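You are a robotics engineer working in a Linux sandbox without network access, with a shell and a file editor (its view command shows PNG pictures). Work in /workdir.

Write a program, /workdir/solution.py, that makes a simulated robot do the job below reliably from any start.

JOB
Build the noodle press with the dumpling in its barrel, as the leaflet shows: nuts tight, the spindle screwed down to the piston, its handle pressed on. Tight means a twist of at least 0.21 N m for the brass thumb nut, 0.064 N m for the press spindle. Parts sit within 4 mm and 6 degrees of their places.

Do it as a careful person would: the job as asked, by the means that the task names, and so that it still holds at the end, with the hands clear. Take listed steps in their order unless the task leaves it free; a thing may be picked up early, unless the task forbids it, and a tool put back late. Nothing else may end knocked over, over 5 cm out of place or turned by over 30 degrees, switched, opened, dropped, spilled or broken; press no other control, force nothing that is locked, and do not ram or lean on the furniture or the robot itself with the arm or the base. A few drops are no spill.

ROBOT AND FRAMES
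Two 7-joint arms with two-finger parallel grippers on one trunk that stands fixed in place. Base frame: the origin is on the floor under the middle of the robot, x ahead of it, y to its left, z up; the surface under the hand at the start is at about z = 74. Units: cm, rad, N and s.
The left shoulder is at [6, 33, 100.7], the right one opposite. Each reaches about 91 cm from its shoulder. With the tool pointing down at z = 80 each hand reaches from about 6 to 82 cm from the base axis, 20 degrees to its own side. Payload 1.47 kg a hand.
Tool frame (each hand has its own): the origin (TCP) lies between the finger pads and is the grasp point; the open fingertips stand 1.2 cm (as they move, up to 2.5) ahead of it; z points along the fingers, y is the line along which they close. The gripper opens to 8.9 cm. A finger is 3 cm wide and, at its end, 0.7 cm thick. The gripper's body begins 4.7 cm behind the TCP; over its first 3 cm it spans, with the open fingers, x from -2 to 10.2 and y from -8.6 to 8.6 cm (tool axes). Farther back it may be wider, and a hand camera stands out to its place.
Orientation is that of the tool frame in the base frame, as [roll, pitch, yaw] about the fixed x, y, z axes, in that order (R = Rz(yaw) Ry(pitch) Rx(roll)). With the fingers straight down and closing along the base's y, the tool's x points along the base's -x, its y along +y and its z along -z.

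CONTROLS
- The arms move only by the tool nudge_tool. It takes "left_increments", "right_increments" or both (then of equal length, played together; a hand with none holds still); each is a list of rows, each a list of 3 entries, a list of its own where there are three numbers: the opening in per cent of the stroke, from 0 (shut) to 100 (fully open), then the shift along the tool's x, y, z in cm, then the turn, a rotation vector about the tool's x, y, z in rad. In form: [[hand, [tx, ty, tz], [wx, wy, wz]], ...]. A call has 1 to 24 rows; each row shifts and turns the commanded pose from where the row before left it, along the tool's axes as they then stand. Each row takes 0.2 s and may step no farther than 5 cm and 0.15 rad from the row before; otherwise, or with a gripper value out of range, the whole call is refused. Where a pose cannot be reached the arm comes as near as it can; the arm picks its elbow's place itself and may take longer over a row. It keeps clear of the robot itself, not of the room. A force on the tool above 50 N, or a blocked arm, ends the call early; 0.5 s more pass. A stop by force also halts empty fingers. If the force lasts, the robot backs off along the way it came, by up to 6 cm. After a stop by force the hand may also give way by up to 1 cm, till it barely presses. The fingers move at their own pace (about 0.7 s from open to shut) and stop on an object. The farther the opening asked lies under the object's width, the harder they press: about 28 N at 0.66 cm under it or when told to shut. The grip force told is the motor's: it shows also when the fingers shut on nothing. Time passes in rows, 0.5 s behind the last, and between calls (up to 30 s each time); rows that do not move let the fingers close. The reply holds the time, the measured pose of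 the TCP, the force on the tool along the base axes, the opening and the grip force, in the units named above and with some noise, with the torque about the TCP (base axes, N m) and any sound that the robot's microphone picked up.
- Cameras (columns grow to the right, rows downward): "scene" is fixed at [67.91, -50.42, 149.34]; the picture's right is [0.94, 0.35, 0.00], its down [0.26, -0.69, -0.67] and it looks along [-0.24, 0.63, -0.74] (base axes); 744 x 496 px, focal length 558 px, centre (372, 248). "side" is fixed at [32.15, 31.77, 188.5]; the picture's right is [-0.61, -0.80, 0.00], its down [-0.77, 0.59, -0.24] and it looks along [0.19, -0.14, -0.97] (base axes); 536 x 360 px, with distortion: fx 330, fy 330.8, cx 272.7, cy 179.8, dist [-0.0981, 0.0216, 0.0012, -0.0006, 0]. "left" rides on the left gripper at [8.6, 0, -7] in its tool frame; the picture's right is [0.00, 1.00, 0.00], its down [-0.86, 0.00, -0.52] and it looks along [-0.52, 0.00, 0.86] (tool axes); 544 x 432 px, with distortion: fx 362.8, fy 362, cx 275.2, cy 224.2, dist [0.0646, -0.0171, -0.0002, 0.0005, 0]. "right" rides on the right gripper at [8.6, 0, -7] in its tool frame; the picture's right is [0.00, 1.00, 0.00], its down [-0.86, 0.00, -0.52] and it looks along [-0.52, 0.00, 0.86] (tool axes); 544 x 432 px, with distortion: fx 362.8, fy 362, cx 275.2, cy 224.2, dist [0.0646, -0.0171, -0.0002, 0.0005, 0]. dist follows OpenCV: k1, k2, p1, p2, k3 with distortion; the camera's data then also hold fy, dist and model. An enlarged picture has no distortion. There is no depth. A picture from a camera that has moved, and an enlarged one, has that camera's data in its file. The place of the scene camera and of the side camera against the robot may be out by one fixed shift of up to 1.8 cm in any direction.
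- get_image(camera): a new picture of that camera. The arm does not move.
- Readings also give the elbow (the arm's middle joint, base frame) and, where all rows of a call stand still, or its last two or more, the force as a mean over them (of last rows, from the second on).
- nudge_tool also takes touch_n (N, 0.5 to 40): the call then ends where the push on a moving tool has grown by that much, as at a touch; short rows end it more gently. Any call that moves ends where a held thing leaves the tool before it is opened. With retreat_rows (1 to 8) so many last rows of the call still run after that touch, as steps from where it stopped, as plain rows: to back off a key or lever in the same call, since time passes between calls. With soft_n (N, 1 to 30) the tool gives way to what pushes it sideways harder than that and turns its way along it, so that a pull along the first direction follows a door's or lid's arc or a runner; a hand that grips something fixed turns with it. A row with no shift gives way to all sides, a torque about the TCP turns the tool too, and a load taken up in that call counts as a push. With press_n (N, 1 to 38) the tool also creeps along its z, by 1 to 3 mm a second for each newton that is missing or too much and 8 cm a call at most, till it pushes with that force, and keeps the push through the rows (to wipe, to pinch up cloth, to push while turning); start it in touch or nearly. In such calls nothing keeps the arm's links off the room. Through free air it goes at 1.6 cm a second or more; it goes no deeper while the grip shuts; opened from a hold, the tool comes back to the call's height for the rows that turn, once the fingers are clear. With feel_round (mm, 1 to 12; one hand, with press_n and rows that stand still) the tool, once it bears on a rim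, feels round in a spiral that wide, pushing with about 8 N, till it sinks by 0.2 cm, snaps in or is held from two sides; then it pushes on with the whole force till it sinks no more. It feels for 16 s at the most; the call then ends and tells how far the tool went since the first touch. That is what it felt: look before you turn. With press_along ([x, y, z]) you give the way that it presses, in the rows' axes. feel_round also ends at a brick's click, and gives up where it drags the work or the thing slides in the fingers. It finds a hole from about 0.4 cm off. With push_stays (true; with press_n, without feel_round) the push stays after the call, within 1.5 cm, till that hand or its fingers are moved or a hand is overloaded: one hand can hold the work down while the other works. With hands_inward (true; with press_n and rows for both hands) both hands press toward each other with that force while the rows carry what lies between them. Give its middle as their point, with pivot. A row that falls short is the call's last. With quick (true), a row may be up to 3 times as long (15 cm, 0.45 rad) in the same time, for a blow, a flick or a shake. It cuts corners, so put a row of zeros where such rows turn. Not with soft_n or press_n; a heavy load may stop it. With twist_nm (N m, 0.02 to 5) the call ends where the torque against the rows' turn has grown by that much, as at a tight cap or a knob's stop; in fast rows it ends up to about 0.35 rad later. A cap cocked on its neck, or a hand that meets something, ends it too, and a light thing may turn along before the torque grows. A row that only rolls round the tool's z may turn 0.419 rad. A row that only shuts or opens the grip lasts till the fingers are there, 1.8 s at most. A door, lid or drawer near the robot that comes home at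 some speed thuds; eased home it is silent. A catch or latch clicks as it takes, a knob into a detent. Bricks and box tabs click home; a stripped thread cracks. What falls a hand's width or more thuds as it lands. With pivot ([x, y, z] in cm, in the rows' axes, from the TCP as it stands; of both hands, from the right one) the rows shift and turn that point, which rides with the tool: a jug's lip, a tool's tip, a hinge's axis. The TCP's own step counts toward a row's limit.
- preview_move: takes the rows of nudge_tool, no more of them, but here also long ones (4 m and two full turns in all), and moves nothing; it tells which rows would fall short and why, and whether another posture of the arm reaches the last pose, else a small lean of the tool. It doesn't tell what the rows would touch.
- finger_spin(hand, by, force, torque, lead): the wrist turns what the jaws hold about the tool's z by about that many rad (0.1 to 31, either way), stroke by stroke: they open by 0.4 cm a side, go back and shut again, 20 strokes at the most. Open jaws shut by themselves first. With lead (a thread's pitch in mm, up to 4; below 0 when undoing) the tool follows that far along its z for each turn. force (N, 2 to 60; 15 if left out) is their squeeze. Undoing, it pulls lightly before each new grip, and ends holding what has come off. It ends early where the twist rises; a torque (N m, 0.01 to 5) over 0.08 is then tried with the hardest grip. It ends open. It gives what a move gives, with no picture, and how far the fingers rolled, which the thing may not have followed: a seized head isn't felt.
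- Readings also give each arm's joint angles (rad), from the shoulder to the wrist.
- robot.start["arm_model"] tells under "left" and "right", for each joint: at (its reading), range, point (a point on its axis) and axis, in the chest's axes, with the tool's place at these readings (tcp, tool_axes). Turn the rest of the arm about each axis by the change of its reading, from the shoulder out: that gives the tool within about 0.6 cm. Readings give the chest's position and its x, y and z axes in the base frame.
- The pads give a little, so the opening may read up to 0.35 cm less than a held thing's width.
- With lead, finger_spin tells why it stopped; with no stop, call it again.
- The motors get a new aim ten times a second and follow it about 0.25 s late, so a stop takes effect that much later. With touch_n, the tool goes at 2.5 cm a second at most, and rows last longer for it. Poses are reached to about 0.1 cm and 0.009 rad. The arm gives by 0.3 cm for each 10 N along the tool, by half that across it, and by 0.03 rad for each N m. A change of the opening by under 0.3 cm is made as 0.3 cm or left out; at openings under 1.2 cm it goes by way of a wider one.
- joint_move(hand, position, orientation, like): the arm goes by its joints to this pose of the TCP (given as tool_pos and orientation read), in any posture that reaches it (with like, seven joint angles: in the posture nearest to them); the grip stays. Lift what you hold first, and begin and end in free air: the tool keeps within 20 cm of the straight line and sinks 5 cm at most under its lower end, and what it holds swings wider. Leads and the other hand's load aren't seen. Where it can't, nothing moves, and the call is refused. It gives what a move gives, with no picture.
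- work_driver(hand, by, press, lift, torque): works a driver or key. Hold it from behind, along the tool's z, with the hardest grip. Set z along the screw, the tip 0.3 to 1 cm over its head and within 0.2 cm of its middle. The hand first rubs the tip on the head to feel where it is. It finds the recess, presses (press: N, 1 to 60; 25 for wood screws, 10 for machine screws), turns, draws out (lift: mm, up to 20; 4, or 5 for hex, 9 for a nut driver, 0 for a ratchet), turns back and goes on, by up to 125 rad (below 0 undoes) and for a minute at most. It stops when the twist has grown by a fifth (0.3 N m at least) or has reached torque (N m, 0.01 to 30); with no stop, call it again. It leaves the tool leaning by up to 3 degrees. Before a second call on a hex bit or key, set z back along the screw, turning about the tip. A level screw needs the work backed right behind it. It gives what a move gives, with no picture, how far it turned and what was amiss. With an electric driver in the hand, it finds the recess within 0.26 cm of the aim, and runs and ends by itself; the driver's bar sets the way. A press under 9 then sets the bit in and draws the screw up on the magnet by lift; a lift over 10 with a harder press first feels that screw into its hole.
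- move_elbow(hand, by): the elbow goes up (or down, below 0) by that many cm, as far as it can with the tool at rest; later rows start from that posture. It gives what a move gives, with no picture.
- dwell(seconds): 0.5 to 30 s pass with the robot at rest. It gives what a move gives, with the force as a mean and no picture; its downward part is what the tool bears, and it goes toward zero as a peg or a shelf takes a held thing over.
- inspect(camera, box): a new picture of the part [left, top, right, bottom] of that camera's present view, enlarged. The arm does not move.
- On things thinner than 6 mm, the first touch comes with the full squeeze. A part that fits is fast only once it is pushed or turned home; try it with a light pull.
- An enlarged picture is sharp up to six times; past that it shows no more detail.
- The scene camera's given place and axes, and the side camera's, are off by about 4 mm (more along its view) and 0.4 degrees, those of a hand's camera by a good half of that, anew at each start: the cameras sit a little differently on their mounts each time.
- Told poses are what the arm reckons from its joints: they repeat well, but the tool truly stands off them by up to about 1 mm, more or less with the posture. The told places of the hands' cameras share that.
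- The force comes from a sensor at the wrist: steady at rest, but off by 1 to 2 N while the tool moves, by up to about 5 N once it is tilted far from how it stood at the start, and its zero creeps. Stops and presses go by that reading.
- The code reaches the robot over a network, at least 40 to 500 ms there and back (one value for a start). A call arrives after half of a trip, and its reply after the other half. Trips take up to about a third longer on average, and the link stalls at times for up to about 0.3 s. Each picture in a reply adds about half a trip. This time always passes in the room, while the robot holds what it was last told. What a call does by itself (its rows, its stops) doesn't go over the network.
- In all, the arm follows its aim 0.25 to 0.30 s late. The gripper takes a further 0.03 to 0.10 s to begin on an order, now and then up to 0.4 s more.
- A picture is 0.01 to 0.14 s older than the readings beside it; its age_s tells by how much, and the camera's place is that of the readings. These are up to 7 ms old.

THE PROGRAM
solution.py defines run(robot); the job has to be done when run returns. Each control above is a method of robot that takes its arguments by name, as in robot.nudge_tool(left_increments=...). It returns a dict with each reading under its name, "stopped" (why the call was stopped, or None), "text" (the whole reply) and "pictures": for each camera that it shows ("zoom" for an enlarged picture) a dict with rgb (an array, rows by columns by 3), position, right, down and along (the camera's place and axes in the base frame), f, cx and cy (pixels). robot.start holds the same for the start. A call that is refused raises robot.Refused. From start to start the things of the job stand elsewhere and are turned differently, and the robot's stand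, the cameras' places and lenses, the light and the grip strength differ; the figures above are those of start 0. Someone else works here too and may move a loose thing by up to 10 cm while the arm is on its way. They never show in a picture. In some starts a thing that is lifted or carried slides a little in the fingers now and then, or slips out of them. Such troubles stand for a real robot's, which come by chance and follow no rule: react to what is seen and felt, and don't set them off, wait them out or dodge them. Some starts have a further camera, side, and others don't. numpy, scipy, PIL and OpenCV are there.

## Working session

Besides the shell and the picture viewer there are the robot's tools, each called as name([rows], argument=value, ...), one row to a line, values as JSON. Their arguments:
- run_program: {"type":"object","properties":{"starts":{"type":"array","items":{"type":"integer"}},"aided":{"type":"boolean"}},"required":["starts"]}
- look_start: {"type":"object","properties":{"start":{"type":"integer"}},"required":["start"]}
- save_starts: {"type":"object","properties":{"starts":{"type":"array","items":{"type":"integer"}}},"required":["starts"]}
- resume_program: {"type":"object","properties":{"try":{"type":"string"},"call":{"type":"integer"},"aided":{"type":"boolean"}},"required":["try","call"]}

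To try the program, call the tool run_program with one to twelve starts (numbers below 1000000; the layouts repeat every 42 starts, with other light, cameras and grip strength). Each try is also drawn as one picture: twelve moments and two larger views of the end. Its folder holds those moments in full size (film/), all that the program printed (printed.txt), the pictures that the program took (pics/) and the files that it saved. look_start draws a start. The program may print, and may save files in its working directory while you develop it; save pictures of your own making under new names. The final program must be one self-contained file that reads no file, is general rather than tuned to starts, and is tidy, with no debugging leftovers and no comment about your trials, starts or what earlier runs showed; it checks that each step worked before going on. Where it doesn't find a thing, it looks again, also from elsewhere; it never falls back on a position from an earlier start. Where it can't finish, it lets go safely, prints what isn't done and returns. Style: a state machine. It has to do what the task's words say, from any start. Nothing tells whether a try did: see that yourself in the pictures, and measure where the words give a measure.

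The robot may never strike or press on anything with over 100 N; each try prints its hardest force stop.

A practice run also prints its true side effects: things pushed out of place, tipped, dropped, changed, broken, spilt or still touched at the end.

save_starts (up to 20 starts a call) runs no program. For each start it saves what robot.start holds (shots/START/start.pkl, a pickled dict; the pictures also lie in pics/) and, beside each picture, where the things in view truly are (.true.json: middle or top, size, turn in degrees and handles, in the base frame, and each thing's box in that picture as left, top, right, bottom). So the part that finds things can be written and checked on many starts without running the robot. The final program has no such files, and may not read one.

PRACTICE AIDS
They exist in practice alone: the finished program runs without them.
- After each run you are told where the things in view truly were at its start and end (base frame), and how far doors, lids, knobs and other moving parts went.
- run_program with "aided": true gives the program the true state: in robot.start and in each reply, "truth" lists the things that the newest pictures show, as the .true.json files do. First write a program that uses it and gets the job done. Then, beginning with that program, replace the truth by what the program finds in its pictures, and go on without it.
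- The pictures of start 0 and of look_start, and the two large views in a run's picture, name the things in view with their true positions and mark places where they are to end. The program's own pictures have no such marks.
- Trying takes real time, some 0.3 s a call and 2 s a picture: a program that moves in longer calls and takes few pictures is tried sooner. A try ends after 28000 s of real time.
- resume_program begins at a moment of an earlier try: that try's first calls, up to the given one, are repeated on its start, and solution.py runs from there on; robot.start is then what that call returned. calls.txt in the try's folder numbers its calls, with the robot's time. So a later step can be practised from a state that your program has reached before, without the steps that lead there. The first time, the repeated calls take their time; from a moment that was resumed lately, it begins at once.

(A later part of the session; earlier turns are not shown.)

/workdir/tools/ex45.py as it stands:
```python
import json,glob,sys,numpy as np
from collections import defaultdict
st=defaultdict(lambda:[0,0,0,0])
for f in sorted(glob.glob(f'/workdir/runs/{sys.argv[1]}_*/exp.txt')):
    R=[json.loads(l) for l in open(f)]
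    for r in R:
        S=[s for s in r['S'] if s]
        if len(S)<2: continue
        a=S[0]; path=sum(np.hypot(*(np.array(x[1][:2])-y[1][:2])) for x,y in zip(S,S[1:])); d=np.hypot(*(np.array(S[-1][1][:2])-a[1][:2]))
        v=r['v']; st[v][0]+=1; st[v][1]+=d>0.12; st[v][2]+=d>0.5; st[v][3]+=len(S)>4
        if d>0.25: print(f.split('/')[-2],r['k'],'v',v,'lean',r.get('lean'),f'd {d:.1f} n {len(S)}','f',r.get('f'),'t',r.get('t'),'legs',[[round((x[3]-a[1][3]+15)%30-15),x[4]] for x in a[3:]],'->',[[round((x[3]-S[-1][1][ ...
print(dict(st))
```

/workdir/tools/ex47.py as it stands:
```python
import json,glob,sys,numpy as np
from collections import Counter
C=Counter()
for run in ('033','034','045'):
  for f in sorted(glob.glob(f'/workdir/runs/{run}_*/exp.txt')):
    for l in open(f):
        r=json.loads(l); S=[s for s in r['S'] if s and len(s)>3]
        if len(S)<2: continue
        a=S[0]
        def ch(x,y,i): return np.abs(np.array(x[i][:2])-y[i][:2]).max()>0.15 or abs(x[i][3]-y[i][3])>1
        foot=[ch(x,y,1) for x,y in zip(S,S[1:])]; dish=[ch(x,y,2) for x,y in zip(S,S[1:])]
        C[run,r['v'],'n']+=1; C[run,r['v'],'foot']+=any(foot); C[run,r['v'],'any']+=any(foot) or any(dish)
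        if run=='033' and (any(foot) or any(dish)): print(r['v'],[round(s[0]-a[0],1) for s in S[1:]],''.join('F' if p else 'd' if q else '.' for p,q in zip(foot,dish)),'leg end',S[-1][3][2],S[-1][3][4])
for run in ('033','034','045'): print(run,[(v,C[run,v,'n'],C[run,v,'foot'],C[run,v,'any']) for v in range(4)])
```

```bash
cd /workdir; python3 tools/ex46.py; python3 tools/ex47.py | tail -28; python3 tools/ex45.py 045 | tail -22 | cut -c1-220; echo; python3 - <<'EOF'
import json,glob,numpy as np
for run in ('043','058'):
  for f in sorted(glob.glob(f'/workdir/runs/{run}_*/exp.txt')):
    R=[json.loads(l) for l in open(f)]
    s=''
    for r in R:
        S=[x for x in r['S'] if x]
        if len(S)<2: s+='?'; continue
        d=sum(np.hypot(*(np.array(x[1][:2])-y[1][:2])) for x,y in zip(S,S[1:])); ro=abs(S[-1][1][3]-S[0][1][3])
        s+= 'X' if d>0.5 else 'x' if d>0.15 or ro>1 else '.'
    print(f.split('/')[-2], R[0]['lean'] if R else '', s)
EOF
```

```text
1968 101.0
lean     [0,1) 55/902=6.1% [1,16) 41/975=4.2% [16,31) 5/91=5.5%
|t|      [0,0.03) 14/205=6.8% [0.03,0.06) 21/482=4.4% [0.06,0.1) 28/606=4.6% [0.1,0.15) 16/415=3.9% [0.15,0.2) 13/161=8.1% [0.2,2) 9/99=9.1%
|f|      [0,0.3) 12/348=3.4% [0.3,0.6) 35/664=5.3% [0.6,1) 27/490=5.5% [1,1.5) 15/284=5.3% [1.5,9) 12/182=6.6%
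fz       [-9,-1) 20/369=5.4% [-1,0) 12/316=3.8% [0,1) 23/463=5.0% [1,3) 7/219=3.2% [3,6) 7/138=5.1% [6,50) 32/463=6.9%
tilt     [0,1) 41/964=4.3% [1,2) 57/981=5.8% [2,9) 3/23=13.0%
yaw      [-2,-1) 2/89=2.2% [-1,0) 12/422=2.8% [0,1) 42/781=5.4% [1,2) 28/416=6.7% [2,3) 17/246=6.9% [3,9) 0/14=0.0%
tz       [0,0.015) 72/1433=5.0% [0.015,0.03) 15/295=5.1% [0.03,0.05) 9/163=5.5% [0.05,1) 5/77=6.5%
z        [85,85.45) 1/22=4.5% [85.45,85.55) 81/1695=4.8% [85.55,85.65) 3/45=6.7% [85.65,87) 16/206=7.8%
yawend   [-2,-1) 0/37=0.0% [-1,0) 6/330=1.8% [0,1) 82/1072=7.6% [1,2) 13/388=3.4% [2,3) 0/134=0.0% [3,9) 0/7=0.0%
quad     [0,1) 53/1111=4.8% [1,2) 48/857=5.6%
footyaw  [-96,-95) 3/31=9.7% [-95,-94) 2/17=11.8% [-94,-93) 5/100=5.0% [-93,-92) 6/207=2.9% [-92,-91) 12/270=4.4% [-91,-90) 7/192=3.6% [-90,-89) 27/433=6.2% [-89,-88) 8/109=7.3% [-88,-87) 9/277=3.2% [-87,-86) 8/145=5.5% [-86,-85) 2/35=5.7%
start    [0,1) 2/42=4.8% [1,2) 1/42=2.4% [2,3) 1/4=25.0% [3,4) 1/42=2.4% [5,6) 3/42=7.1% [6,7) 3/39=7.7% [7,8) 10/211=4.7% [8,9) 1/42=2.4% [9,10) 3/42=7.1% [10,11) 11/224=4.9% [11,12) 1/42=2.4% [13,14) 2/42=4.8% [16,17) 1/7=14.3% [17,18) 7/134=5.2% [18,19) 6/182=3.3% [19,20) 1/8=12.5% [20,21) 11/182=6.0% [21,22) 3/85=3.5% [22,23) 2/48=4.2% [23,24) 6/157=3.8% [24,25) 5/71=7.0% [26,27) 11/115=9.6% [27,28) 4/87=4.6% [33,34) 5/78=6.4%
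33 v0    [-9,-1) 0/1=0.0% [-1,0) 1/35=2.9% [0,1) 7/55=12.7% [1,2) 1/25=4.0% [2,9) 2/5=40.0%
33 v1    [-9,-1) 0/9=0.0% [-1,0) 1/35=2.9% [0,1) 0/44=0.0% [1,2) 1/30=3.3% [2,9) 0/3=0.0%
33 v2    [-9,-1) 0/5=0.0% [-1,0) 1/21=4.8% [0,1) 6/49=12.2% [1,2) 3/31=9.7% [2,9) 0/5=0.0%
33 v3    [-9,-1) 0/3=0.0% [-1,0) 0/23=0.0% [0,1) 1/46=2.2% [1,2) 2/34=5.9% [2,9) 0/4=0.0%
34 v0    [-9,-1) 0/15=0.0% [-1,0) 2/46=4.3% [0,1) 3/84=3.6% [1,2) 4/48=8.3% [2,9) 0/17=0.0%
34 v1    [-9,-1) 1/20=5.0% [-1,0) 1/48=2.1% [0,1) 3/69=4.3% [1,2) 3/47=6.4% [2,9) 1/18=5.6%
34 v2    [-9,-1) 1/24=4.2% [-1,0) 3/38=7.9% [0,1) 6/78=7.7% [1,2) 4/45=8.9% [2,9) 1/17=5.9%
34 v3    [-9,-1) 0/7=0.0% [-1,0) 2/46=4.3% [0,1) 3/97=3.1% [1,2) 5/46=10.9% [2,9) 1/4=25.0%
45 v0    [-9,-1) 0/1=0.0% [-1,0) 0/50=0.0% [0,1) 4/121=3.3% [1,2) 0/5=0.0%
45 v1    [-9,-1) 0/1=0.0% [-1,0) 1/71=1.4% [0,1) 4/99=4.0% [1,2) 1/2=50.0%
45 v2    [0,1) 0/1=0.0% [1,2) 2/29=6.9% [2,9) 9/141=6.4%
45 v3    [-9,-1) 0/3=0.0% [-1,0) 0/9=0.0% [0,1) 5/38=13.2% [1,2) 2/74=2.7% [2,9) 3/46=6.5%
quiet releases: yaw before -> after
-2 [0, 36, 31, 17, 3, 0, 0]
-1 [0, 0, 281, 129, 0, 0, 0]
0 [0, 0, 6, 720, 13, 0, 0]
1 [0, 0, 2, 105, 281, 0, 0]
2 [0, 1, 4, 18, 78, 128, 0]
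3 [0, 0, 0, 1, 0, 6, 7]
2 [1.6, 3.4, 4.5] F.. leg end 85.4 0
0 [2.5, 4.4, 5.7] F.. leg end 85.4 0
3 [2.0, 4.4, 6.4, 7.6] F... leg end 85.4 0
0 [1.8, 3.8, 5.1] d.. leg end 85.4 0
2 [2.1, 4.9, 6.1, 7.3] FF.. leg end 85.4 0
2 [1.7, 3.7, 4.9] F.. leg end 85.4 0
3 [1.5, 3.5, 5.4, 6.5] .F.. leg end 86.8 5
2 [2.2, 4.3, 5.6] F.. leg end 85.4 0
1 [1.1, 3.0, 4.1] FF. leg end 85.4 0
2 [2.1, 3.9, 5.0] Fd. leg end 85.4 0
0 [1.7, 3.5, 4.6] d.. leg end 85.4 0
1 [1.0, 2.9, 4.0] d.. leg end 85.4 0
0 [1.8, 3.7, 4.8] F.. leg end 85.4 0
2 [1.9, 3.8, 5.0] F.. leg end 85.4 0
0 [2.4, 4.3, 5.4, 6.6, 7.8] FF... leg end 85.4 0
2 [1.9, 2.9, 4.1, 5.2, 6.4] .F... leg end 85.4 0
0 [1.8, 3.6, 4.7, 5.8] FF.. leg end 85.4 0
3 [1.8, 3.9, 5.7, 6.7] F... leg end 85.4 0
0 [2.0, 3.8, 4.9] F.. leg end 85.4 0
2 [1.8, 3.6, 4.7] F.. leg end 85.4 0
3 [1.6, 4.0, 5.9, 7.1] d... leg end 85.4 0
0 [2.0, 3.9, 5.1, 6.2] FF.. leg end 85.4 0
2 [2.2, 4.3, 5.6] F.. leg end 85.4 0
0 [1.7, 3.8, 5.2, 6.6] Fd.. leg end 85.4 0
0 [1.9, 4.1, 5.5] F.. leg end 85.4 0
033 [(0, 121, 11, 14), (1, 121, 2, 3), (2, 111, 11, 11), (3, 110, 3, 4)]
034 [(0, 210, 9, 10), (1, 202, 9, 14), (2, 202, 15, 18), (3, 200, 11, 12)]
045 [(0, 177, 4, 4), (1, 173, 6, 6), (2, 171, 10, 11), (3, 170, 9, 10)]
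045_start18 69 v 1 lean 15 d 0.7 n 3 f [0.3, 0.1, 0.4] t [-0.02, 0.01, 0.0] legs [[1, 0]] -> [[0, 0]]
045_start18 70 v 2 lean 15 d 1.4 n 3 f [1.3, 0.6, 0.4] t [0.09, -0.05, -0.05] legs [[2, 0]] -> [[0, 0]]
045_start18 78 v 2 lean 15 d 1.4 n 3 f [0.1, 0.5, 2.6] t [-0.06, 0.0, -0.01] legs [[2, 0]] -> [[0, 0]]
045_start20 60 v 0 lean 0 d 2.7 n 4 f [-1.9, 0.0, 3.9] t [-0.19, 0.19, 0.07] legs [[0, 2]] -> [[0, 0]]
045_start20 63 v 3 lean 0 d 0.3 n 3 f [-1.5, 0.9, 7.8] t [-0.12, 0.17, -0.01] legs [[2, 1]] -> [[0, 0]]
045_start20 67 v 3 lean 0 d 0.9 n 3 f [-2.2, 0.8, 9.6] t [-0.08, 0.2, -0.05] legs [[2, 0]] -> [[1, 0]]
045_start20 95 v 3 lean 0 d 1.5 n 3 f [-2.0, 1.1, 8.3] t [-0.1, 0.23, -0.05] legs [[2, 1]] -> [[0, 0]]
045_start23 70 v 2 lean 15 d 1.1 n 3 f [0.9, 1.7, 0.6] t [-0.05, 0.01, -0.02] legs [[2, 0]] -> [[0, 0]]
045_start23 71 v 3 lean 15 d 1.3 n 3 f [-1.9, 0.6, 6.2] t [-0.25, 0.25, -0.02] legs [[0, 1]] -> [[1, 12]]
045_start26 4 v 0 lean 0 d 1.0 n 4 f [-0.5, 1.3, 3.0] t [-0.02, 0.01, 0.02] legs [[0, 0]] -> [[1, 0]]
045_start26 16 v 0 lean 0 d 0.8 n 3 f [0.0, 0.4, 3.6] t [-0.09, -0.1, 0.03] legs [[0, 1]] -> [[0, 0]]
045_start26 29 v 1 lean 0 d 0.3 n 3 f [0.8, -1.0, -0.2] t [-0.27, -0.23, 0.03] legs [[0, 0]] -> [[-1, 4]]
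045_start27 6 v 2 lean 30 d 0.4 n 3 f [0.2, -1.0, 0.2] t [-0.09, -0.05, -0.05] legs [[2, 0]] -> [[0, 0]]
045_start27 50 v 2 lean 30 d 0.3 n 3 f [-0.5, -1.6, 2.8] t [-0.15, -0.04, -0.06] legs [[1, 1]] -> [[0, 0]]
045_start27 58 v 2 lean 30 d 0.6 n 3 f [-1.3, -0.3, 2.3] t [-0.1, -0.06, 0.02] legs [[2, 0]] -> [[0, 0]]
045_start33 6 v 2 lean 0 d 0.7 n 3 f [0.4, -0.4, 1.6] t [0.05, 0.08, -0.04] legs [[1, 1]] -> [[0, 0]]
045_start33 25 v 1 lean 0 d 0.4 n 3 f [0.4, -0.7, -2.1] t [0.1, 0.06, -0.02] legs [[0, 0]] -> [[0, 0]]
045_start33 59 v 3 lean 0 d 0.6 n 3 f [-0.3, -1.7, 6.8] t [0.03, 0.06, -0.01] legs [[0, 1]] -> [[0, 0]]
045_start33 70 v 2 lean 0 d 0.5 n 3 f [-0.4, -1.2, -0.6] t [0.13, -0.05, -0.04] legs [[2, 0]] -> [[0, 0]]
045_start33 77 v 1 lean 0 d 0.4 n 3 f [-0.2, -0.7, -1.0] t [0.13, -0.03, -0.02] legs [[-1, 1]] -> [[0, 11]]
045_start7 59 v 3 lean 0 d 0.5 n 3 f [-0.5, -0.2, 8.0] t [-0.06, 0.1, 0.02] legs [[0, 1]] -> [[0, 0]]
{0: [177, np.int64(4), np.int64(4), 0], 1: [173, np.int64(6), np.int64(3), 0], 2: [171, np.int64(12), np.int64(7), 0], 3: [170, np.int64(10), np.int64(8), 0]}

043_start27 15 .........X
043_start28 0 .....X
043_start30 0 ...X
043_start34 15 ..........X
043_start39 15 .............X
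058_start120 0 ...........X
058_start121 15 .
058_start122 15 XX..X.........X
058_start123 15 ..................X
058_start132 0 .............X
058_start134 0 ......X.....x
058_start136 0 ........X
058_start137 0 .......X
058_start138 0 .....X
058_start140 0 ........................X
058_start142 15 .......X
```

```bash
cd /workdir; python3 - <<'EOF'
import json,glob,numpy as np
for run in ('058','043'):
  for f in sorted(glob.glob(f'/workdir/runs/{run}_*/exp.txt')):
    R=[json.loads(l) for l in open(f)]
    for r in R:
        S=r['S']; tags=r.get('tags','s'+'w'*20)
        ok=[x for x in S if x]
        if len(ok)<2: continue
        d=sum(np.hypot(*(np.array(x[1][:2])-y[1][:2])) for x,y in zip(ok,ok[1:]))
        if d>0.15 or abs(ok[-1][1][3]-ok[0][1][3])>1:
            print(f.split('/')[-2],'k',r['k'],'v',r.get('v'),'d',r.get('d'),'r',r.get('r'))
            for t,s in list(zip(tags,S))[:6]:
                if s: print('   ',t,round(s[0]-ok[0][0],1),'foot',[round(s[1][0]-ok[0][1][0],1),round(s[1][1]-ok[0][1][1],1),s[1][2],s[1][3],s[1][4]],'dish z',s[2][2],'legs(z,yaw,tilt)',[(x[2],round((x[3]-s[1][3]+15)%30-15),x[4]) for x in s[3:-1]], s[-1][:7])
EOF
```

```text
058_start120 k 11 v 1 d [-0.04, -0.01, 0.0] r [0.2, 0.4, 0.0]
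    s 0.0 foot [0.0, 0.0, 75.6, -90.0, 0] dish z 76.2 legs(z,yaw,tilt) [(85.4, 0, 0), (85.4, 0, 0), (85.5, -1, 1)] [-0.2, 0.4, -0.2, -0.08, 0.0, 0.03, 0.79]
    c 1.9 foot [0.7, 0.5, 75.6, -98.0, 0] dish z 76.2 legs(z,yaw,tilt) [(75.8, 7, 83), (85.5, 0, 0), (85.5, 0, 2)] [-2.2, 1.7, -0.5, -0.05, 0.05, 0.03, 1.23]
    G 3.0 foot [0.7, 0.5, 75.6, -98.0, 0] dish z 76.2 legs(z,yaw,tilt) [(75.8, 7, 83), (85.4, 0, 0), (85.5, 0, 2)] [-4.1, 3.2, 0.0, 0.18, 0.39, 0.09, 0.79]
    g 4.2 foot [0.7, 0.5, 75.6, -98.0, 0] dish z 76.2 legs(z,yaw,tilt) [(75.8, 7, 83), (85.4, 0, 0), (85.5, 0, 2)] [-4.4, 3.1, 0.1, 0.18, 0.39, 0.08, 0.79]
    c 6.9 foot [0.7, 0.5, 75.6, -98.0, 0] dish z 76.2 legs(z,yaw,tilt) [(75.8, 7, 83), (85.4, 0, 0), (85.5, 0, 1)] [-0.1, 0.3, -0.1, -0.05, -0.01, 0.0, 1.21]
    d 8.1 foot [0.7, 0.5, 75.6, -98.0, 0] dish z 76.2 legs(z,yaw,tilt) [(75.8, 7, 83), (85.4, 0, 0), (85.5, 0, 0)] [0.0, 0.5, -0.2, -0.08, 0.02, 0.0, 1.21]
058_start122 k 0 v 0 d None r None
    s 0.0 foot [0.0, 0.0, 75.6, -90.0, 0] dish z 76.2 legs(z,yaw,tilt) [(85.4, -1, 0), (85.4, -1, 0), (85.5, -1, 0)] [0.2, -0.7, 3.1, -0.12, -0.09, 0.0, 0.81]
    c 2.0 foot [-0.1, 0.0, 75.6, -91.0, 0] dish z 76.2 legs(z,yaw,tilt) [(85.5, 0, 2), (85.5, 0, 2), (85.5, -1, 0)] [-0.4, -0.3, 0.3, 0.04, -0.04, 0.01, 1.18]
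    d 3.3 foot [0.0, 0.7, 75.6, -90.0, 0] dish z 76.2 legs(z,yaw,tilt) [(85.5, -1, 1), (85.5, 0, 0), (85.5, 0, 1)] [-0.8, -0.1, 0.3, 0.02, -0.09, -0.02, 1.18]
    d 4.6 foot [0.0, 0.7, 75.6, -90.0, 0] dish z 76.2 legs(z,yaw,tilt) [(85.5, 0, 0), (85.4, 0, 0), (85.5, 0, 1)] [-0.7, 0.1, -0.3, 0.0, -0.09, -0.02, 1.18]
    o 7.0 foot [0.0, 0.7, 75.6, -90.0, 0] dish z 76.2 legs(z,yaw,tilt) [(85.4, 0, 0), (85.4, 0, 0), (85.4, 0, 0)] [-0.1, -0.2, 0.1, 0.03, -0.01, 0.01, 5.51]
058_start122 k 1 v 1 d [0.03, 0.02, 0.0] r [-0.0, -0.1, -0.4]
    s 0.0 foot [0.0, 0.0, 75.6, -90.0, 0] dish z 76.2 legs(z,yaw,tilt) [(85.4, 0, 0), (85.4, 0, 0), (85.5, 0, 0)] [-0.2, 0.1, 0.3, 0.02, -0.12, -0.02, 0.78]
    c 1.2 foot [-0.2, 0.7, 75.8, -86.0, 1] dish z 76.6 legs(z,yaw,tilt) [(85.7, 0, 2), (85.7, 0, 3), (85.8, 0, 1)] [-0.3, -0.3, 0.0, 0.03, -0.05, 0.0, 1.18]
    G 3.2 foot [0.1, 1.4, 75.6, -82.0, 0] dish z 76.2 legs(z,yaw,tilt) [(85.4, -1, 0), (85.5, 0, 0), (85.7, 0, 1)] [-0.3, -0.9, -0.2, -0.22, -0.15, -0.03, 0.81]
    g 4.5 foot [0.1, 1.4, 75.6, -82.0, 0] dish z 76.2 legs(z,yaw,tilt) [(85.4, -1, 0), (85.4, 0, 0), (85.7, 0, 1)] [-0.1, -0.5, 0.1, -0.13, -0.12, -0.02, 0.81]
    c 6.4 foot [0.1, 1.4, 75.6, -82.0, 0] dish z 76.2 legs(z,yaw,tilt) [(85.4, -1, 0), (85.4, 0, 0), (85.4, 0, 0)] [-0.3, 0.5, 0.3, -0.08, -0.03, -0.02, 1.18]
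    d 7.7 foot [0.1, 1.4, 75.6, -82.0, 0] dish z 76.2 legs(z,yaw,tilt) [(85.4, -1, 0), (85.4, 0, 0), (85.4, 0, 0)] [-0.4, 0.1, 0.3, -0.02, -0.05, -0.01, 1.18]
058_start122 k 4 v 0 d [-0.02, -0.02, 0.0] r [-0.3, 0.1, 2.3]
    s 0.0 foot [0.0, 0.0, 75.6, -82.0, 0] dish z 76.2 legs(z,yaw,tilt) [(85.4, -1, 0), (85.4, 0, 0), (85.5, 2, 0)] [-0.3, -0.1, 0.7, 0.0, -0.06, -0.01, 0.78]
    c 1.6 foot [-0.1, -0.5, 75.8, -83.0, 1] dish z 76.5 legs(z,yaw,tilt) [(85.8, -1, 1), (85.7, 0, 2), (85.5, 0, 1)] [-0.3, 0.2, 0.1, -0.04, -0.04, 0.0, 1.18]
    d 2.9 foot [-1.3, 0.0, 75.8, -74.0, 1] dish z 76.6 legs(z,yaw,tilt) [(85.7, 0, 1), (85.6, 0, 1), (85.8, 0, 0)] [-0.4, 0.0, -0.2, -0.01, -0.07, -0.01, 1.18]
    d 4.2 foot [-0.9, 0.2, 75.6, -74.0, 0] dish z 76.2 legs(z,yaw,tilt) [(85.5, 0, 0), (85.5, 0, 1), (85.4, 0, 0)] [-0.4, 0.1, -0.2, -0.01, -0.07, -0.01, 1.18]
    d 5.5 foot [-0.9, 0.2, 75.6, -74.0, 0] dish z 76.2 legs(z,yaw,tilt) [(85.4, 0, 0), (85.4, 0, 0), (85.4, 0, 0)] [-0.2, 0.4, 0.1, -0.06, -0.03, -0.02, 1.18]
    o 8.1 foot [-0.9, 0.2, 75.6, -74.0, 0] dish z 76.2 legs(z,yaw,tilt) [(85.4, 0, 0), (85.4, 0, 0), (85.4, 0, 0)] [-0.4, 0.2, -0.6, -0.01, -0.06, -0.01, 5.51]
058_start122 k 14 v 0 d [0.02, 0.02, 0.0] r [-0.3, -0.1, 0.9]
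    s 0.0 foot [0.0, 0.0, 75.6, -74.0, 0] dish z 76.2 legs(z,yaw,tilt) [(85.4, 0, 0), (85.4, 0, 0), (85.5, 2, 0)] [-0.8, -0.1, 0.2, -0.01, -0.11, -0.07, 0.78]
    c 1.3 foot [0.0, -0.3, 75.9, -76.0, 1] dish z 76.6 legs(z,yaw,tilt) [(85.9, 0, 2), (85.6, 0, 1), (86.0, 0, 1)] [-0.6, -0.1, -0.5, 0.04, -0.1, -0.02, 1.18]
    d 2.5 foot [0.2, 0.0, 75.6, -76.0, 0] dish z 76.4 legs(z,yaw,tilt) [(85.5, 0, 2), (86.5, 0, 5), (85.8, 1, 0)] [0.0, -0.1, 0.0, 0.01, -0.04, 0.01, 1.18]
    d 3.8 foot [-0.2, 0.2, 75.6, -76.0, 0] dish z 76.2 legs(z,yaw,tilt) [(85.5, 0, 2), (85.5, 0, 1), (85.5, 1, 0)] [-0.7, 0.3, -0.1, -0.03, -0.11, -0.03, 1.18]
    d 5.1 foot [0.2, -0.1, 75.6, -75.0, 0] dish z 76.4 legs(z,yaw,tilt) [(85.7, 0, 1), (85.5, 0, 1), (85.6, 0, 1)] [-0.3, 0.3, -0.1, -0.05, -0.06, -0.02, 1.18]
    d 6.5 foot [0.8, 0.2, 75.7, -78.0, 0] dish z 76.4 legs(z,yaw,tilt) [(85.6, 0, 2), (76.7, 10, 98), (85.7, 1, 2)] [-0.9, 0.5, 0.3, -0.1, -0.16, -0.05, 1.63]
058_start123 k 18 v 0 d [-0.07, 0.03, 0.0] r [-0.1, 0.0, -0.4]
    s 0.0 foot [0.0, 0.0, 75.6, -90.0, 0] dish z 76.2 legs(z,yaw,tilt) [(85.4, -1, 0), (85.4, -1, 0), (85.5, -2, 0)] [0.0, 0.6, 0.3, -0.1, -0.02, 0.03, 0.81]
    c 1.3 foot [0.0, 1.2, 75.7, -85.0, 0] dish z 76.4 legs(z,yaw,tilt) [(85.7, 0, 2), (85.6, 0, 2), (85.6, 0, 1)] [0.2, 0.2, 0.0, -0.03, 0.03, 0.02, 1.19]
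    d 2.5 foot [-0.2, 1.1, 75.7, -85.0, 0] dish z 76.4 legs(z,yaw,tilt) [(85.6, 0, 2), (85.6, 0, 2), (85.6, 1, 1)] [0.1, 0.4, 0.1, -0.07, 0.03, 0.01, 1.19]
    d 3.7 foot [-0.1, 2.5, 75.6, -84.0, 0] dish z 77.3 legs(z,yaw,tilt) [(76.9, -11, 97), (85.5, 0, 1), (85.5, 1, 1)] [0.4, 0.4, 0.3, -0.08, 0.07, 0.03, 1.19]
    d 4.8 foot [-0.1, 2.5, 75.6, -84.0, 0] dish z 76.6 legs(z,yaw,tilt) [(77.4, -14, 88), (85.4, 0, 0), (85.5, 0, 0)] [0.1, 0.4, 0.2, -0.07, 0.04, 0.02, 1.19]
    o 7.3 foot [-0.1, 2.5, 75.6, -84.0, 0] dish z 76.6 legs(z,yaw,tilt) [(77.4, -14, 88), (85.4, 0, 0), (85.4, 0, 0)] [0.4, 0.4, 0.2, -0.07, 0.07, 0.01, 5.48]
058_start132 k 13 v 1 d [0.04, 0.06, 0.0] r [0.1, 0.0, -0.7]
    s 0.0 foot [0.0, 0.0, 75.6, -92.0, 0] dish z 76.2 legs(z,yaw,tilt) [(85.4, -1, 0), (85.4, 0, 0), (85.5, 0, 1)] [0.1, -0.1, 0.0, 0.04, 0.02, 0.0, 0.77]
    c 1.6 foot [-0.1, 0.9, 75.6, -91.0, 0] dish z 76.2 legs(z,yaw,tilt) [(77.5, -15, 90), (85.5, -1, 0), (85.5, 0, 2)] [0.0, 0.2, 0.1, 0.0, 0.08, -0.01, 1.2]
    G 2.9 foot [-0.1, 0.9, 75.6, -91.0, 0] dish z 76.2 legs(z,yaw,tilt) [(77.6, 10, 85), (85.4, -1, 0), (85.5, -1, 2)] [-2.1, 1.7, 0.5, 0.2, 0.47, 0.04, 0.79]
    g 4.2 foot [-0.1, 0.9, 75.6, -91.0, 0] dish z 76.2 legs(z,yaw,tilt) [(77.6, 10, 85), (85.4, -1, 0), (85.5, -1, 2)] [-2.2, 1.7, 0.4, 0.2, 0.48, 0.04, 0.79]
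    c 5.5 foot [-0.1, 0.9, 75.6, -91.0, 0] dish z 76.2 legs(z,yaw,tilt) [(77.6, 10, 85), (85.4, -1, 0), (85.5, 0, 2)] [0.3, 0.1, -0.2, 0.0, 0.07, 0.0, 1.25]
    d 6.8 foot [-0.1, 0.9, 75.6, -91.0, 0] dish z 76.2 legs(z,yaw,tilt) [(77.6, 10, 85), (85.4, -1, 0), (85.5, 0, 2)] [0.5, 0.2, -0.4, -0.03, 0.1, 0.0, 1.25]
058_start134 k 6 v 0 d [-0.01, 0.02, 0.0] r [-0.3, -0.0, 0.8]
    s 0.0 foot [0.0, 0.0, 75.6, -90.0, 0] dish z 76.2 legs(z,yaw,tilt) [(85.4, -1, 0), (85.4, -1, 0), (85.5, 2, 1)] [0.1, 1.1, 1.1, -0.14, -0.05, 0.0, 0.75]
    c 1.3 foot [0.6, 0.3, 75.6, -90.0, 0] dish z 76.3 legs(z,yaw,tilt) [(85.5, 0, 2), (85.5, 0, 1), (85.5, 0, 1)] [0.2, 0.8, 0.8, -0.11, 0.03, 0.0, 1.2]
    d 2.6 foot [0.4, 1.1, 75.6, -92.0, 0] dish z 76.4 legs(z,yaw,tilt) [(85.6, 0, 1), (85.6, 0, 2), (85.6, 0, 1)] [0.0, 0.9, 1.3, -0.11, 0.02, 0.01, 1.2]
    d 4.0 foot [1.7, 0.8, 75.6, -95.0, 0] dish z 76.2 legs(z,yaw,tilt) [(85.5, 0, 0), (85.5, 0, 2), (85.5, 0, 2)] [0.1, 0.7, 0.7, -0.09, 0.02, 0.0, 1.2]
    d 5.3 foot [1.7, 0.8, 75.6, -95.0, 0] dish z 76.2 legs(z,yaw,tilt) [(85.4, 0, 0), (85.5, 0, 0), (85.4, 0, 0)] [0.1, 0.7, 0.6, -0.09, 0.01, 0.0, 1.2]
    o 8.0 foot [1.7, 0.8, 75.6, -95.0, 0] dish z 76.2 legs(z,yaw,tilt) [(85.4, 0, 0), (85.4, 0, 0), (85.4, 0, 0)] [-0.2, 0.5, 1.2, -0.06, -0.03, 0.0, 5.51]
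058_start134 k 12 v 0 d [0.01, -0.02, 0.0] r [-0.2, -0.2, -1.2]
    s 0.0 foot [0.0, 0.0, 75.6, -95.0, 0] dish z 76.2 legs(z,yaw,tilt) [(85.4, 0, 0), (85.4, 0, 0), (85.5, 1, 1)] [0.5, 0.3, 0.7, 0.0, -0.06, 0.0, 0.75]
    c 1.3 foot [0.0, 0.2, 75.6, -93.0, 0] dish z 76.3 legs(z,yaw,tilt) [(85.5, 0, 2), (85.5, 0, 1), (85.7, 0, 1)] [0.1, 0.3, 0.7, -0.02, 0.01, 0.0, 1.2]
    d 2.7 foot [-0.1, 0.2, 75.6, -94.0, 0] dish z 76.2 legs(z,yaw,tilt) [(85.5, 0, 0), (86.5, 0, 9), (85.5, 0, 0)] [-0.1, 0.5, 0.8, -0.06, 0.0, 0.0, 1.2]
    o 5.1 foot [-0.1, 0.2, 75.6, -94.0, 0] dish z 76.2 legs(z,yaw,tilt) [(85.4, 0, 0), (86.5, 0, 9), (85.4, 0, 0)] [0.0, 0.9, 0.5, -0.11, -0.01, 0.0, 5.51]
058_start136 k 8 v 0 d [0.04, 0.0, 0.0] r [0.2, 0.2, 1.9]
    s 0.0 foot [0.0, 0.0, 75.6, -93.0, 0] dish z 76.2 legs(z,yaw,tilt) [(85.4, -1, 0), (85.4, -1, 0), (85.5, 1, 1)] [0.5, -0.3, 0.3, 0.08, 0.11, -0.04, 0.76]
    c 1.0 foot [0.0, 0.0, 75.6, -93.0, 0] dish z 76.2 legs(z,yaw,tilt) [(85.4, -1, 0), (85.4, -1, 0), (85.5, 1, 0)] [0.4, 0.1, 0.3, -0.02, 0.07, 0.0, 1.19]
    d 2.1 foot [-0.1, -0.3, 75.6, -94.0, 0] dish z 76.4 legs(z,yaw,tilt) [(85.7, 0, 2), (85.5, 0, 2), (85.7, 1, 2)] [-0.1, 0.0, 0.0, 0.0, -0.01, -0.01, 1.19]
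    d 3.1 foot [0.2, 0.0, 75.6, -92.0, 0] dish z 76.3 legs(z,yaw,tilt) [(85.5, 0, 1), (85.5, 0, 1), (85.5, 0, 1)] [0.3, -0.4, 0.3, 0.05, 0.04, 0.01, 1.19]
    d 4.2 foot [0.2, -0.2, 75.6, -89.0, 0] dish z 76.3 legs(z,yaw,tilt) [(85.5, 0, 2), (85.5, 0, 1), (85.5, 0, 2)] [0.4, -0.4, 0.1, 0.04, 0.06, 0.01, 1.19]
    d 5.2 foot [0.0, -0.4, 75.7, -90.0, 0] dish z 76.4 legs(z,yaw,tilt) [(85.5, 0, 2), (85.6, 0, 1), (85.6, 0, 2)] [0.3, -0.4, 0.1, 0.05, 0.05, 0.01, 1.19]
058_start137 k 7 v 1 d [0.02, 0.03, 0.0] r [-0.2, -0.1, -0.2]
    s 0.0 foot [0.0, 0.0, 75.6, -88.0, 0] dish z 76.2 legs(z,yaw,tilt) [(85.4, -1, 0), (85.4, -1, 0), (85.5, 0, 1)] [1.0, 0.3, -0.4, 0.08, 0.02, 0.02, 0.75]
    c 1.1 foot [0.0, 0.2, 75.7, -85.0, 1] dish z 76.3 legs(z,yaw,tilt) [(85.7, 0, 1), (85.5, 0, 1), (85.6, 0, 1)] [0.7, -0.1, 0.5, 0.02, 0.12, 0.02, 1.2]
    G 2.2 foot [0.9, 0.2, 75.7, -91.0, 0] dish z 76.4 legs(z,yaw,tilt) [(87.0, 1, 9), (85.5, 0, 2), (85.8, 0, 1)] [1.8, 0.2, 0.2, -0.18, -0.1, 0.01, 0.81]
    g 3.4 foot [0.6, 0.2, 75.6, -89.0, 0] dish z 76.3 legs(z,yaw,tilt) [(77.6, 12, 85), (85.6, 0, 2), (85.7, 0, 0)] [0.7, -0.5, 0.5, 0.11, 0.22, 0.01, 0.81]
    g 4.5 foot [0.8, 0.5, 75.6, -90.0, 0] dish z 76.2 legs(z,yaw,tilt) [(77.6, -2, 83), (85.5, -1, 0), (85.8, 0, 1)] [0.7, 0.4, 0.2, 0.02, 0.11, 0.02, 0.81]
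    g 5.7 foot [0.8, 0.5, 75.6, -90.0, 0] dish z 76.2 legs(z,yaw,tilt) [(77.6, -2, 83), (85.4, -1, 0), (85.8, 0, 1)] [0.5, 0.1, 0.5, 0.06, 0.08, 0.02, 0.81]
058_start138 k 5 v 1 d [0.03, -0.01, 0.0] r [-0.4, 0.2, 0.4]
    s 0.0 foot [0.0, 0.0, 75.6, -90.0, 0] dish z 76.2 legs(z,yaw,tilt) [(85.4, 0, 0), (85.4, -1, 0), (85.5, 0, 1)] [0.1, 1.4, -0.2, 0.05, 0.04, 0.01, 0.79]
    c 1.1 foot [-0.1, 0.9, 75.7, -91.0, 1] dish z 76.5 legs(z,yaw,tilt) [(85.9, 1, 1), (85.8, 0, 1), (85.5, 0, 2)] [-0.1, 0.8, -0.2, -0.1, 0.0, 0.01, 1.24]
    G 2.3 foot [-0.1, 0.8, 75.6, -91.0, 0] dish z 76.2 legs(z,yaw,tilt) [(85.5, 0, 0), (76.1, 12, 100), (85.5, 0, 1)] [-1.7, 2.7, -0.1, 0.07, 0.32, 0.03, 0.79]
    g 3.5 foot [-0.1, 0.8, 75.6, -91.0, 0] dish z 76.2 legs(z,yaw,tilt) [(85.4, 0, 0), (76.1, 12, 100), (85.5, 0, 1)] [-1.6, 2.6, -0.3, 0.08, 0.35, 0.03, 0.79]
    c 5.0 foot [-0.1, 0.8, 75.6, -91.0, 0] dish z 76.2 legs(z,yaw,tilt) [(85.4, 0, 0), (76.1, 12, 100), (85.5, 0, 2)] [-0.4, 0.6, 0.2, -0.07, -0.07, 0.01, 1.24]
    d 6.1 foot [-0.1, 0.8, 75.6, -91.0, 0] dish z 76.2 legs(z,yaw,tilt) [(85.4, 0, 0), (76.1, 12, 100), (85.5, 0, 2)] [-0.4, 0.6, 0.2, -0.08, -0.06, 0.0, 1.24]
058_start140 k 24 v 0 d [0.01, 0.03, 0.0] r [0.5, -0.6, 1.3]
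    s 0.0 foot [0.0, 0.0, 75.6, -90.0, 0] dish z 76.2 legs(z,yaw,tilt) [(85.4, -1, 0), (85.4, -1, 0), (85.5, 2, 0)] [0.7, 0.5, 0.8, -0.1, 0.07, 0.0, 0.76]
    c 1.3 foot [-0.1, 0.0, 75.8, -91.0, 1] dish z 76.4 legs(z,yaw,tilt) [(85.6, 0, 0), (85.7, 0, 1), (85.6, 0, 0)] [0.4, 0.7, 1.0, -0.12, 0.06, -0.01, 1.2]
    d 2.5 foot [-0.8, 0.0, 75.8, -82.0, 1] dish z 76.5 legs(z,yaw,tilt) [(85.7, 0, 1), (85.7, 0, 1), (85.6, 0, 1)] [0.8, 0.4, 0.9, -0.09, 0.11, 0.0, 1.52]
    d 3.6 foot [-0.9, 0.3, 75.8, -81.0, 0] dish z 76.5 legs(z,yaw,tilt) [(85.6, 0, 1), (85.6, 0, 1), (85.7, 0, 2)] [0.7, 0.5, 0.5, -0.09, 0.1, 0.0, 1.52]
    d 4.4 foot [-0.2, 0.1, 75.6, -89.0, 0] dish z 76.3 legs(z,yaw,tilt) [(85.5, 0, 1), (85.5, 1, 1), (85.5, 1, 0)] [-0.8, 1.7, 0.3, -0.2, -0.04, 0.01, 1.99]
    d 5.4 foot [-0.3, -0.1, 75.6, -86.0, 0] dish z 76.2 legs(z,yaw,tilt) [(85.5, 0, 2), (85.5, 0, 2), (85.8, 0, 3)] [0.8, 0.3, 0.6, -0.07, 0.11, 0.01, 1.96]
058_start142 k 7 v 1 d [-0.03, 0.09, 0.0] r [0.0, 0.2, 1.6]
    s 0.0 foot [0.0, 0.0, 75.6, -91.0, 0] dish z 76.2 legs(z,yaw,tilt) [(85.4, -1, 0), (85.4, -1, 0), (85.5, 1, 1)] [0.8, 0.1, 1.1, -0.13, 0.05, -0.02, 0.8]
    c 1.2 foot [0.1, 0.0, 75.6, -92.0, 0] dish z 76.3 legs(z,yaw,tilt) [(85.5, 0, 2), (85.7, 0, 2), (85.5, 0, 0)] [0.8, 0.4, 0.1, -0.07, 0.12, 0.0, 1.2]
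    d 2.4 foot [0.4, 1.5, 75.7, -85.0, 0] dish z 76.3 legs(z,yaw,tilt) [(86.0, 0, 2), (85.8, 0, 1), (85.5, 0, 1)] [0.3, 0.0, 0.1, -0.04, 0.06, 0.02, 1.2]
    d 3.7 foot [1.9, 2.0, 75.9, -95.0, 1] dish z 76.7 legs(z,yaw,tilt) [(86.0, -1, 2), (85.7, 0, 1), (85.8, 0, 1)] [0.8, 0.3, 0.3, -0.07, 0.11, 0.0, 1.2]
    d 5.0 foot [1.6, 1.0, 75.6, -98.0, 0] dish z 76.3 legs(z,yaw,tilt) [(86.0, 0, 3), (85.5, 0, 1), (85.4, 0, 0)] [0.5, 0.5, 0.4, -0.09, 0.09, -0.01, 1.2]
    d 6.2 foot [1.5, 1.9, 75.7, -96.0, 0] dish z 76.4 legs(z,yaw,tilt) [(85.6, 0, 2), (75.7, -5, 97), (85.5, 1, 1)] [0.5, 0.6, 0.3, -0.1, 0.1, -0.01, 1.2]
043_start27 k 9 v None d [0.05, 0.03, 0.0] r [-1.3, 0.2, 0.7]
    s 0.0 foot [0.0, 0.0, 75.6, -94.0, 0] dish z 76.2 legs(z,yaw,tilt) [(85.4, 0, 0), (85.4, 0, 0), (85.5, 0, 2)] [-8.6, 3.5, 21.8]
    w 1.5 foot [-0.6, -0.4, 75.6, -97.0, 0] dish z 76.3 legs(z,yaw,tilt) [(85.8, 0, 2), (85.5, -1, 1), (85.7, 0, 2)] [0.9, 5.1, 13.5]
    w 2.1 foot [-0.8, -1.1, 75.6, -102.0, 0] dish z 76.3 legs(z,yaw,tilt) [(85.5, 0, 1), (85.6, 0, 2), (85.5, -1, 1)] [0.0, 0.6, 0.0]
    w 3.2 foot [-0.6, -1.2, 75.7, -106.0, 1] dish z 76.6 legs(z,yaw,tilt) [(85.7, 0, 1), (85.8, 0, 2), (85.8, 0, 1)] [-0.2, 0.3, -0.2]
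    w 4.2 foot [-0.9, -1.4, 75.7, -112.0, 0] dish z 76.4 legs(z,yaw,tilt) [(85.5, 0, 2), (85.6, 0, 2), (85.6, 0, 2)] [-0.2, 0.3, 0.0]
    w 5.3 foot [-0.8, -1.0, 75.9, -112.0, 2] dish z 76.7 legs(z,yaw,tilt) [(85.6, 0, 1), (85.9, 0, 1), (86.1, 0, 2)] [-0.2, 0.4, -0.1]
043_start28 k 5 v None d [0.01, -0.04, 0.0] r [0.5, 0.3, 0.4]
    s 0.0 foot [0.0, 0.0, 75.6, -90.0, 0] dish z 76.2 legs(z,yaw,tilt) [(85.4, 0, 0), (85.4, 0, 0), (85.5, 0, 1)] [-5.0, 1.3, 22.0]
    w 1.3 foot [-0.3, -1.0, 75.6, -88.0, 0] dish z 76.2 legs(z,yaw,tilt) [(85.6, 0, 2), (85.6, 0, 2), (85.5, 1, 0)] [0.7, 0.7, 1.6]
    w 3.1 foot [-1.0, -1.4, 75.9, -92.0, 1] dish z 76.8 legs(z,yaw,tilt) [(85.7, 0, 1), (86.0, 0, 3), (74.9, 2, 91)] [0.0, 0.1, 0.3]
    w 4.4 foot [-1.5, -0.9, 75.7, -92.0, 0] dish z 76.4 legs(z,yaw,tilt) [(86.1, 0, 2), (85.6, 0, 2), (74.9, 3, 90)] [-0.2, 0.3, 0.4]
    w 5.7 foot [0.0, -1.2, 75.6, -93.0, 0] dish z 76.3 legs(z,yaw,tilt) [(85.5, 0, 0), (85.5, 0, 0), (74.9, 4, 90)] [-0.1, 0.0, 0.6]
    w 7.0 foot [0.0, -0.9, 75.6, -93.0, 0] dish z 76.2 legs(z,yaw,tilt) [(85.5, 0, 0), (85.4, 0, 0), (74.9, 4, 90)] [-0.3, -0.2, 0.5]
043_start30 k 3 v None d [0.02, -0.03, 0.0] r [-0.4, -0.3, 2.4]
    s 0.0 foot [0.0, 0.0, 75.6, -91.0, 0] dish z 76.2 legs(z,yaw,tilt) [(85.4, 0, 0), (85.4, 0, 0), (85.5, 2, 0)] [-7.2, -1.5, 21.4]
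    w 1.1 foot [-0.2, -0.4, 75.8, -96.0, 1] dish z 76.5 legs(z,yaw,tilt) [(85.8, -1, 1), (85.5, 0, 2), (85.9, 0, 2)] [-2.4, -2.8, 5.8]
    w 2.8 foot [2.8, -2.1, 75.6, -90.0, 0] dish z 76.2 legs(z,yaw,tilt) [(85.5, 0, 1), (1.0, -4, 92), (85.5, 0, 2)] [-0.8, -1.1, 0.3]
    w 4.0 foot [2.8, -2.1, 75.6, -90.0, 0] dish z 76.2 legs(z,yaw,tilt) [(85.5, 0, 0), (0.9, -7, 90), (85.5, 0, 2)] [-1.0, -1.1, 0.3]
    w 5.2 foot [2.8, -2.1, 75.6, -90.0, 0] dish z 76.2 legs(z,yaw,tilt) [(85.4, 0, 0), (0.9, -7, 90), (85.5, 0, 2)] [-0.9, -1.2, 0.2]
    w 6.4 foot [2.8, -2.1, 75.6, -90.0, 0] dish z 76.2 legs(z,yaw,tilt) [(85.4, 0, 0), (0.9, -7, 90), (85.5, 0, 2)] [-0.9, -1.2, 0.2]
043_start34 k 10 v None d [-0.01, 0.05, 0.0] r [0.5, 0.2, -0.8]
    s 0.0 foot [0.0, 0.0, 75.6, -90.0, 0] dish z 76.2 legs(z,yaw,tilt) [(85.4, 0, 0), (85.4, 0, 0), (85.5, 0, 0)] [-8.2, 3.7, 21.3]
    w 1.5 foot [0.2, -0.3, 75.6, -89.0, 0] dish z 76.3 legs(z,yaw,tilt) [(85.5, 0, 1), (85.5, 0, 2), (85.5, 0, 0)] [0.1, 0.3, 0.3]
    w 2.7 foot [1.3, -0.6, 75.8, -83.0, 0] dish z 76.5 legs(z,yaw,tilt) [(85.8, 0, 0), (85.6, 0, 1), (85.8, 0, 2)] [-2.3, 6.8, 9.9]
    w 4.2 foot [1.3, -0.5, 75.7, -85.0, 1] dish z 76.4 legs(z,yaw,tilt) [(85.7, 0, 1), (85.6, 0, 1), (85.7, 0, 1)] [-3.5, -0.8, 8.8]
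    w 6.3 foot [-2.5, 2.4, 75.6, -119.0, 0] dish z 76.5 legs(z,yaw,tilt) [(85.5, 0, 0), (85.4, 0, 0), (74.8, 10, 90)] [-0.3, 1.3, 4.2]
    w 7.7 foot [-2.5, 2.4, 75.6, -119.0, 0] dish z 76.5 legs(z,yaw,tilt) [(85.4, 0, 0), (85.4, 0, 0), (74.8, 10, 90)] [-0.1, 1.1, 4.1]
043_start39 k 13 v None d [-0.06, 0.04, 0.0] r [1.1, 0.1, 0.8]
    s 0.0 foot [0.0, 0.0, 75.6, -90.0, 0] dish z 76.2 legs(z,yaw,tilt) [(85.4, -1, 0), (85.4, 0, 0), (85.5, -1, 1)] [-8.4, 1.6, 22.5]
    w 1.1 foot [0.3, -0.9, 75.7, -86.0, 0] dish z 76.3 legs(z,yaw,tilt) [(85.7, 0, 1), (85.5, 0, 1), (85.6, -1, 1)] [1.7, 2.2, 6.9]
    w 2.2 foot [0.5, -1.4, 75.7, -82.0, 1] dish z 76.5 legs(z,yaw,tilt) [(85.5, 0, 2), (85.7, 0, 0), (85.7, 0, 0)] [-5.2, -1.8, 10.9]
    w 3.3 foot [-0.3, -2.2, 75.9, -89.0, 1] dish z 76.6 legs(z,yaw,tilt) [(85.9, 0, 3), (85.7, 0, 3), (85.7, 0, 1)] [-0.5, -1.8, -1.8]
    w 4.8 foot [-1.5, -2.3, 75.6, -92.0, 0] dish z 76.4 legs(z,yaw,tilt) [(85.9, 0, 3), (85.5, 0, 1), (85.7, 0, 2)] [-0.7, -1.4, -1.5]
    w 5.9 foot [-1.0, -1.8, 75.6, -95.0, 0] dish z 76.3 legs(z,yaw,tilt) [(85.4, 0, 1), (85.9, 0, 2), (85.5, 0, 2)] [-0.6, -1.4, -1.4]
```

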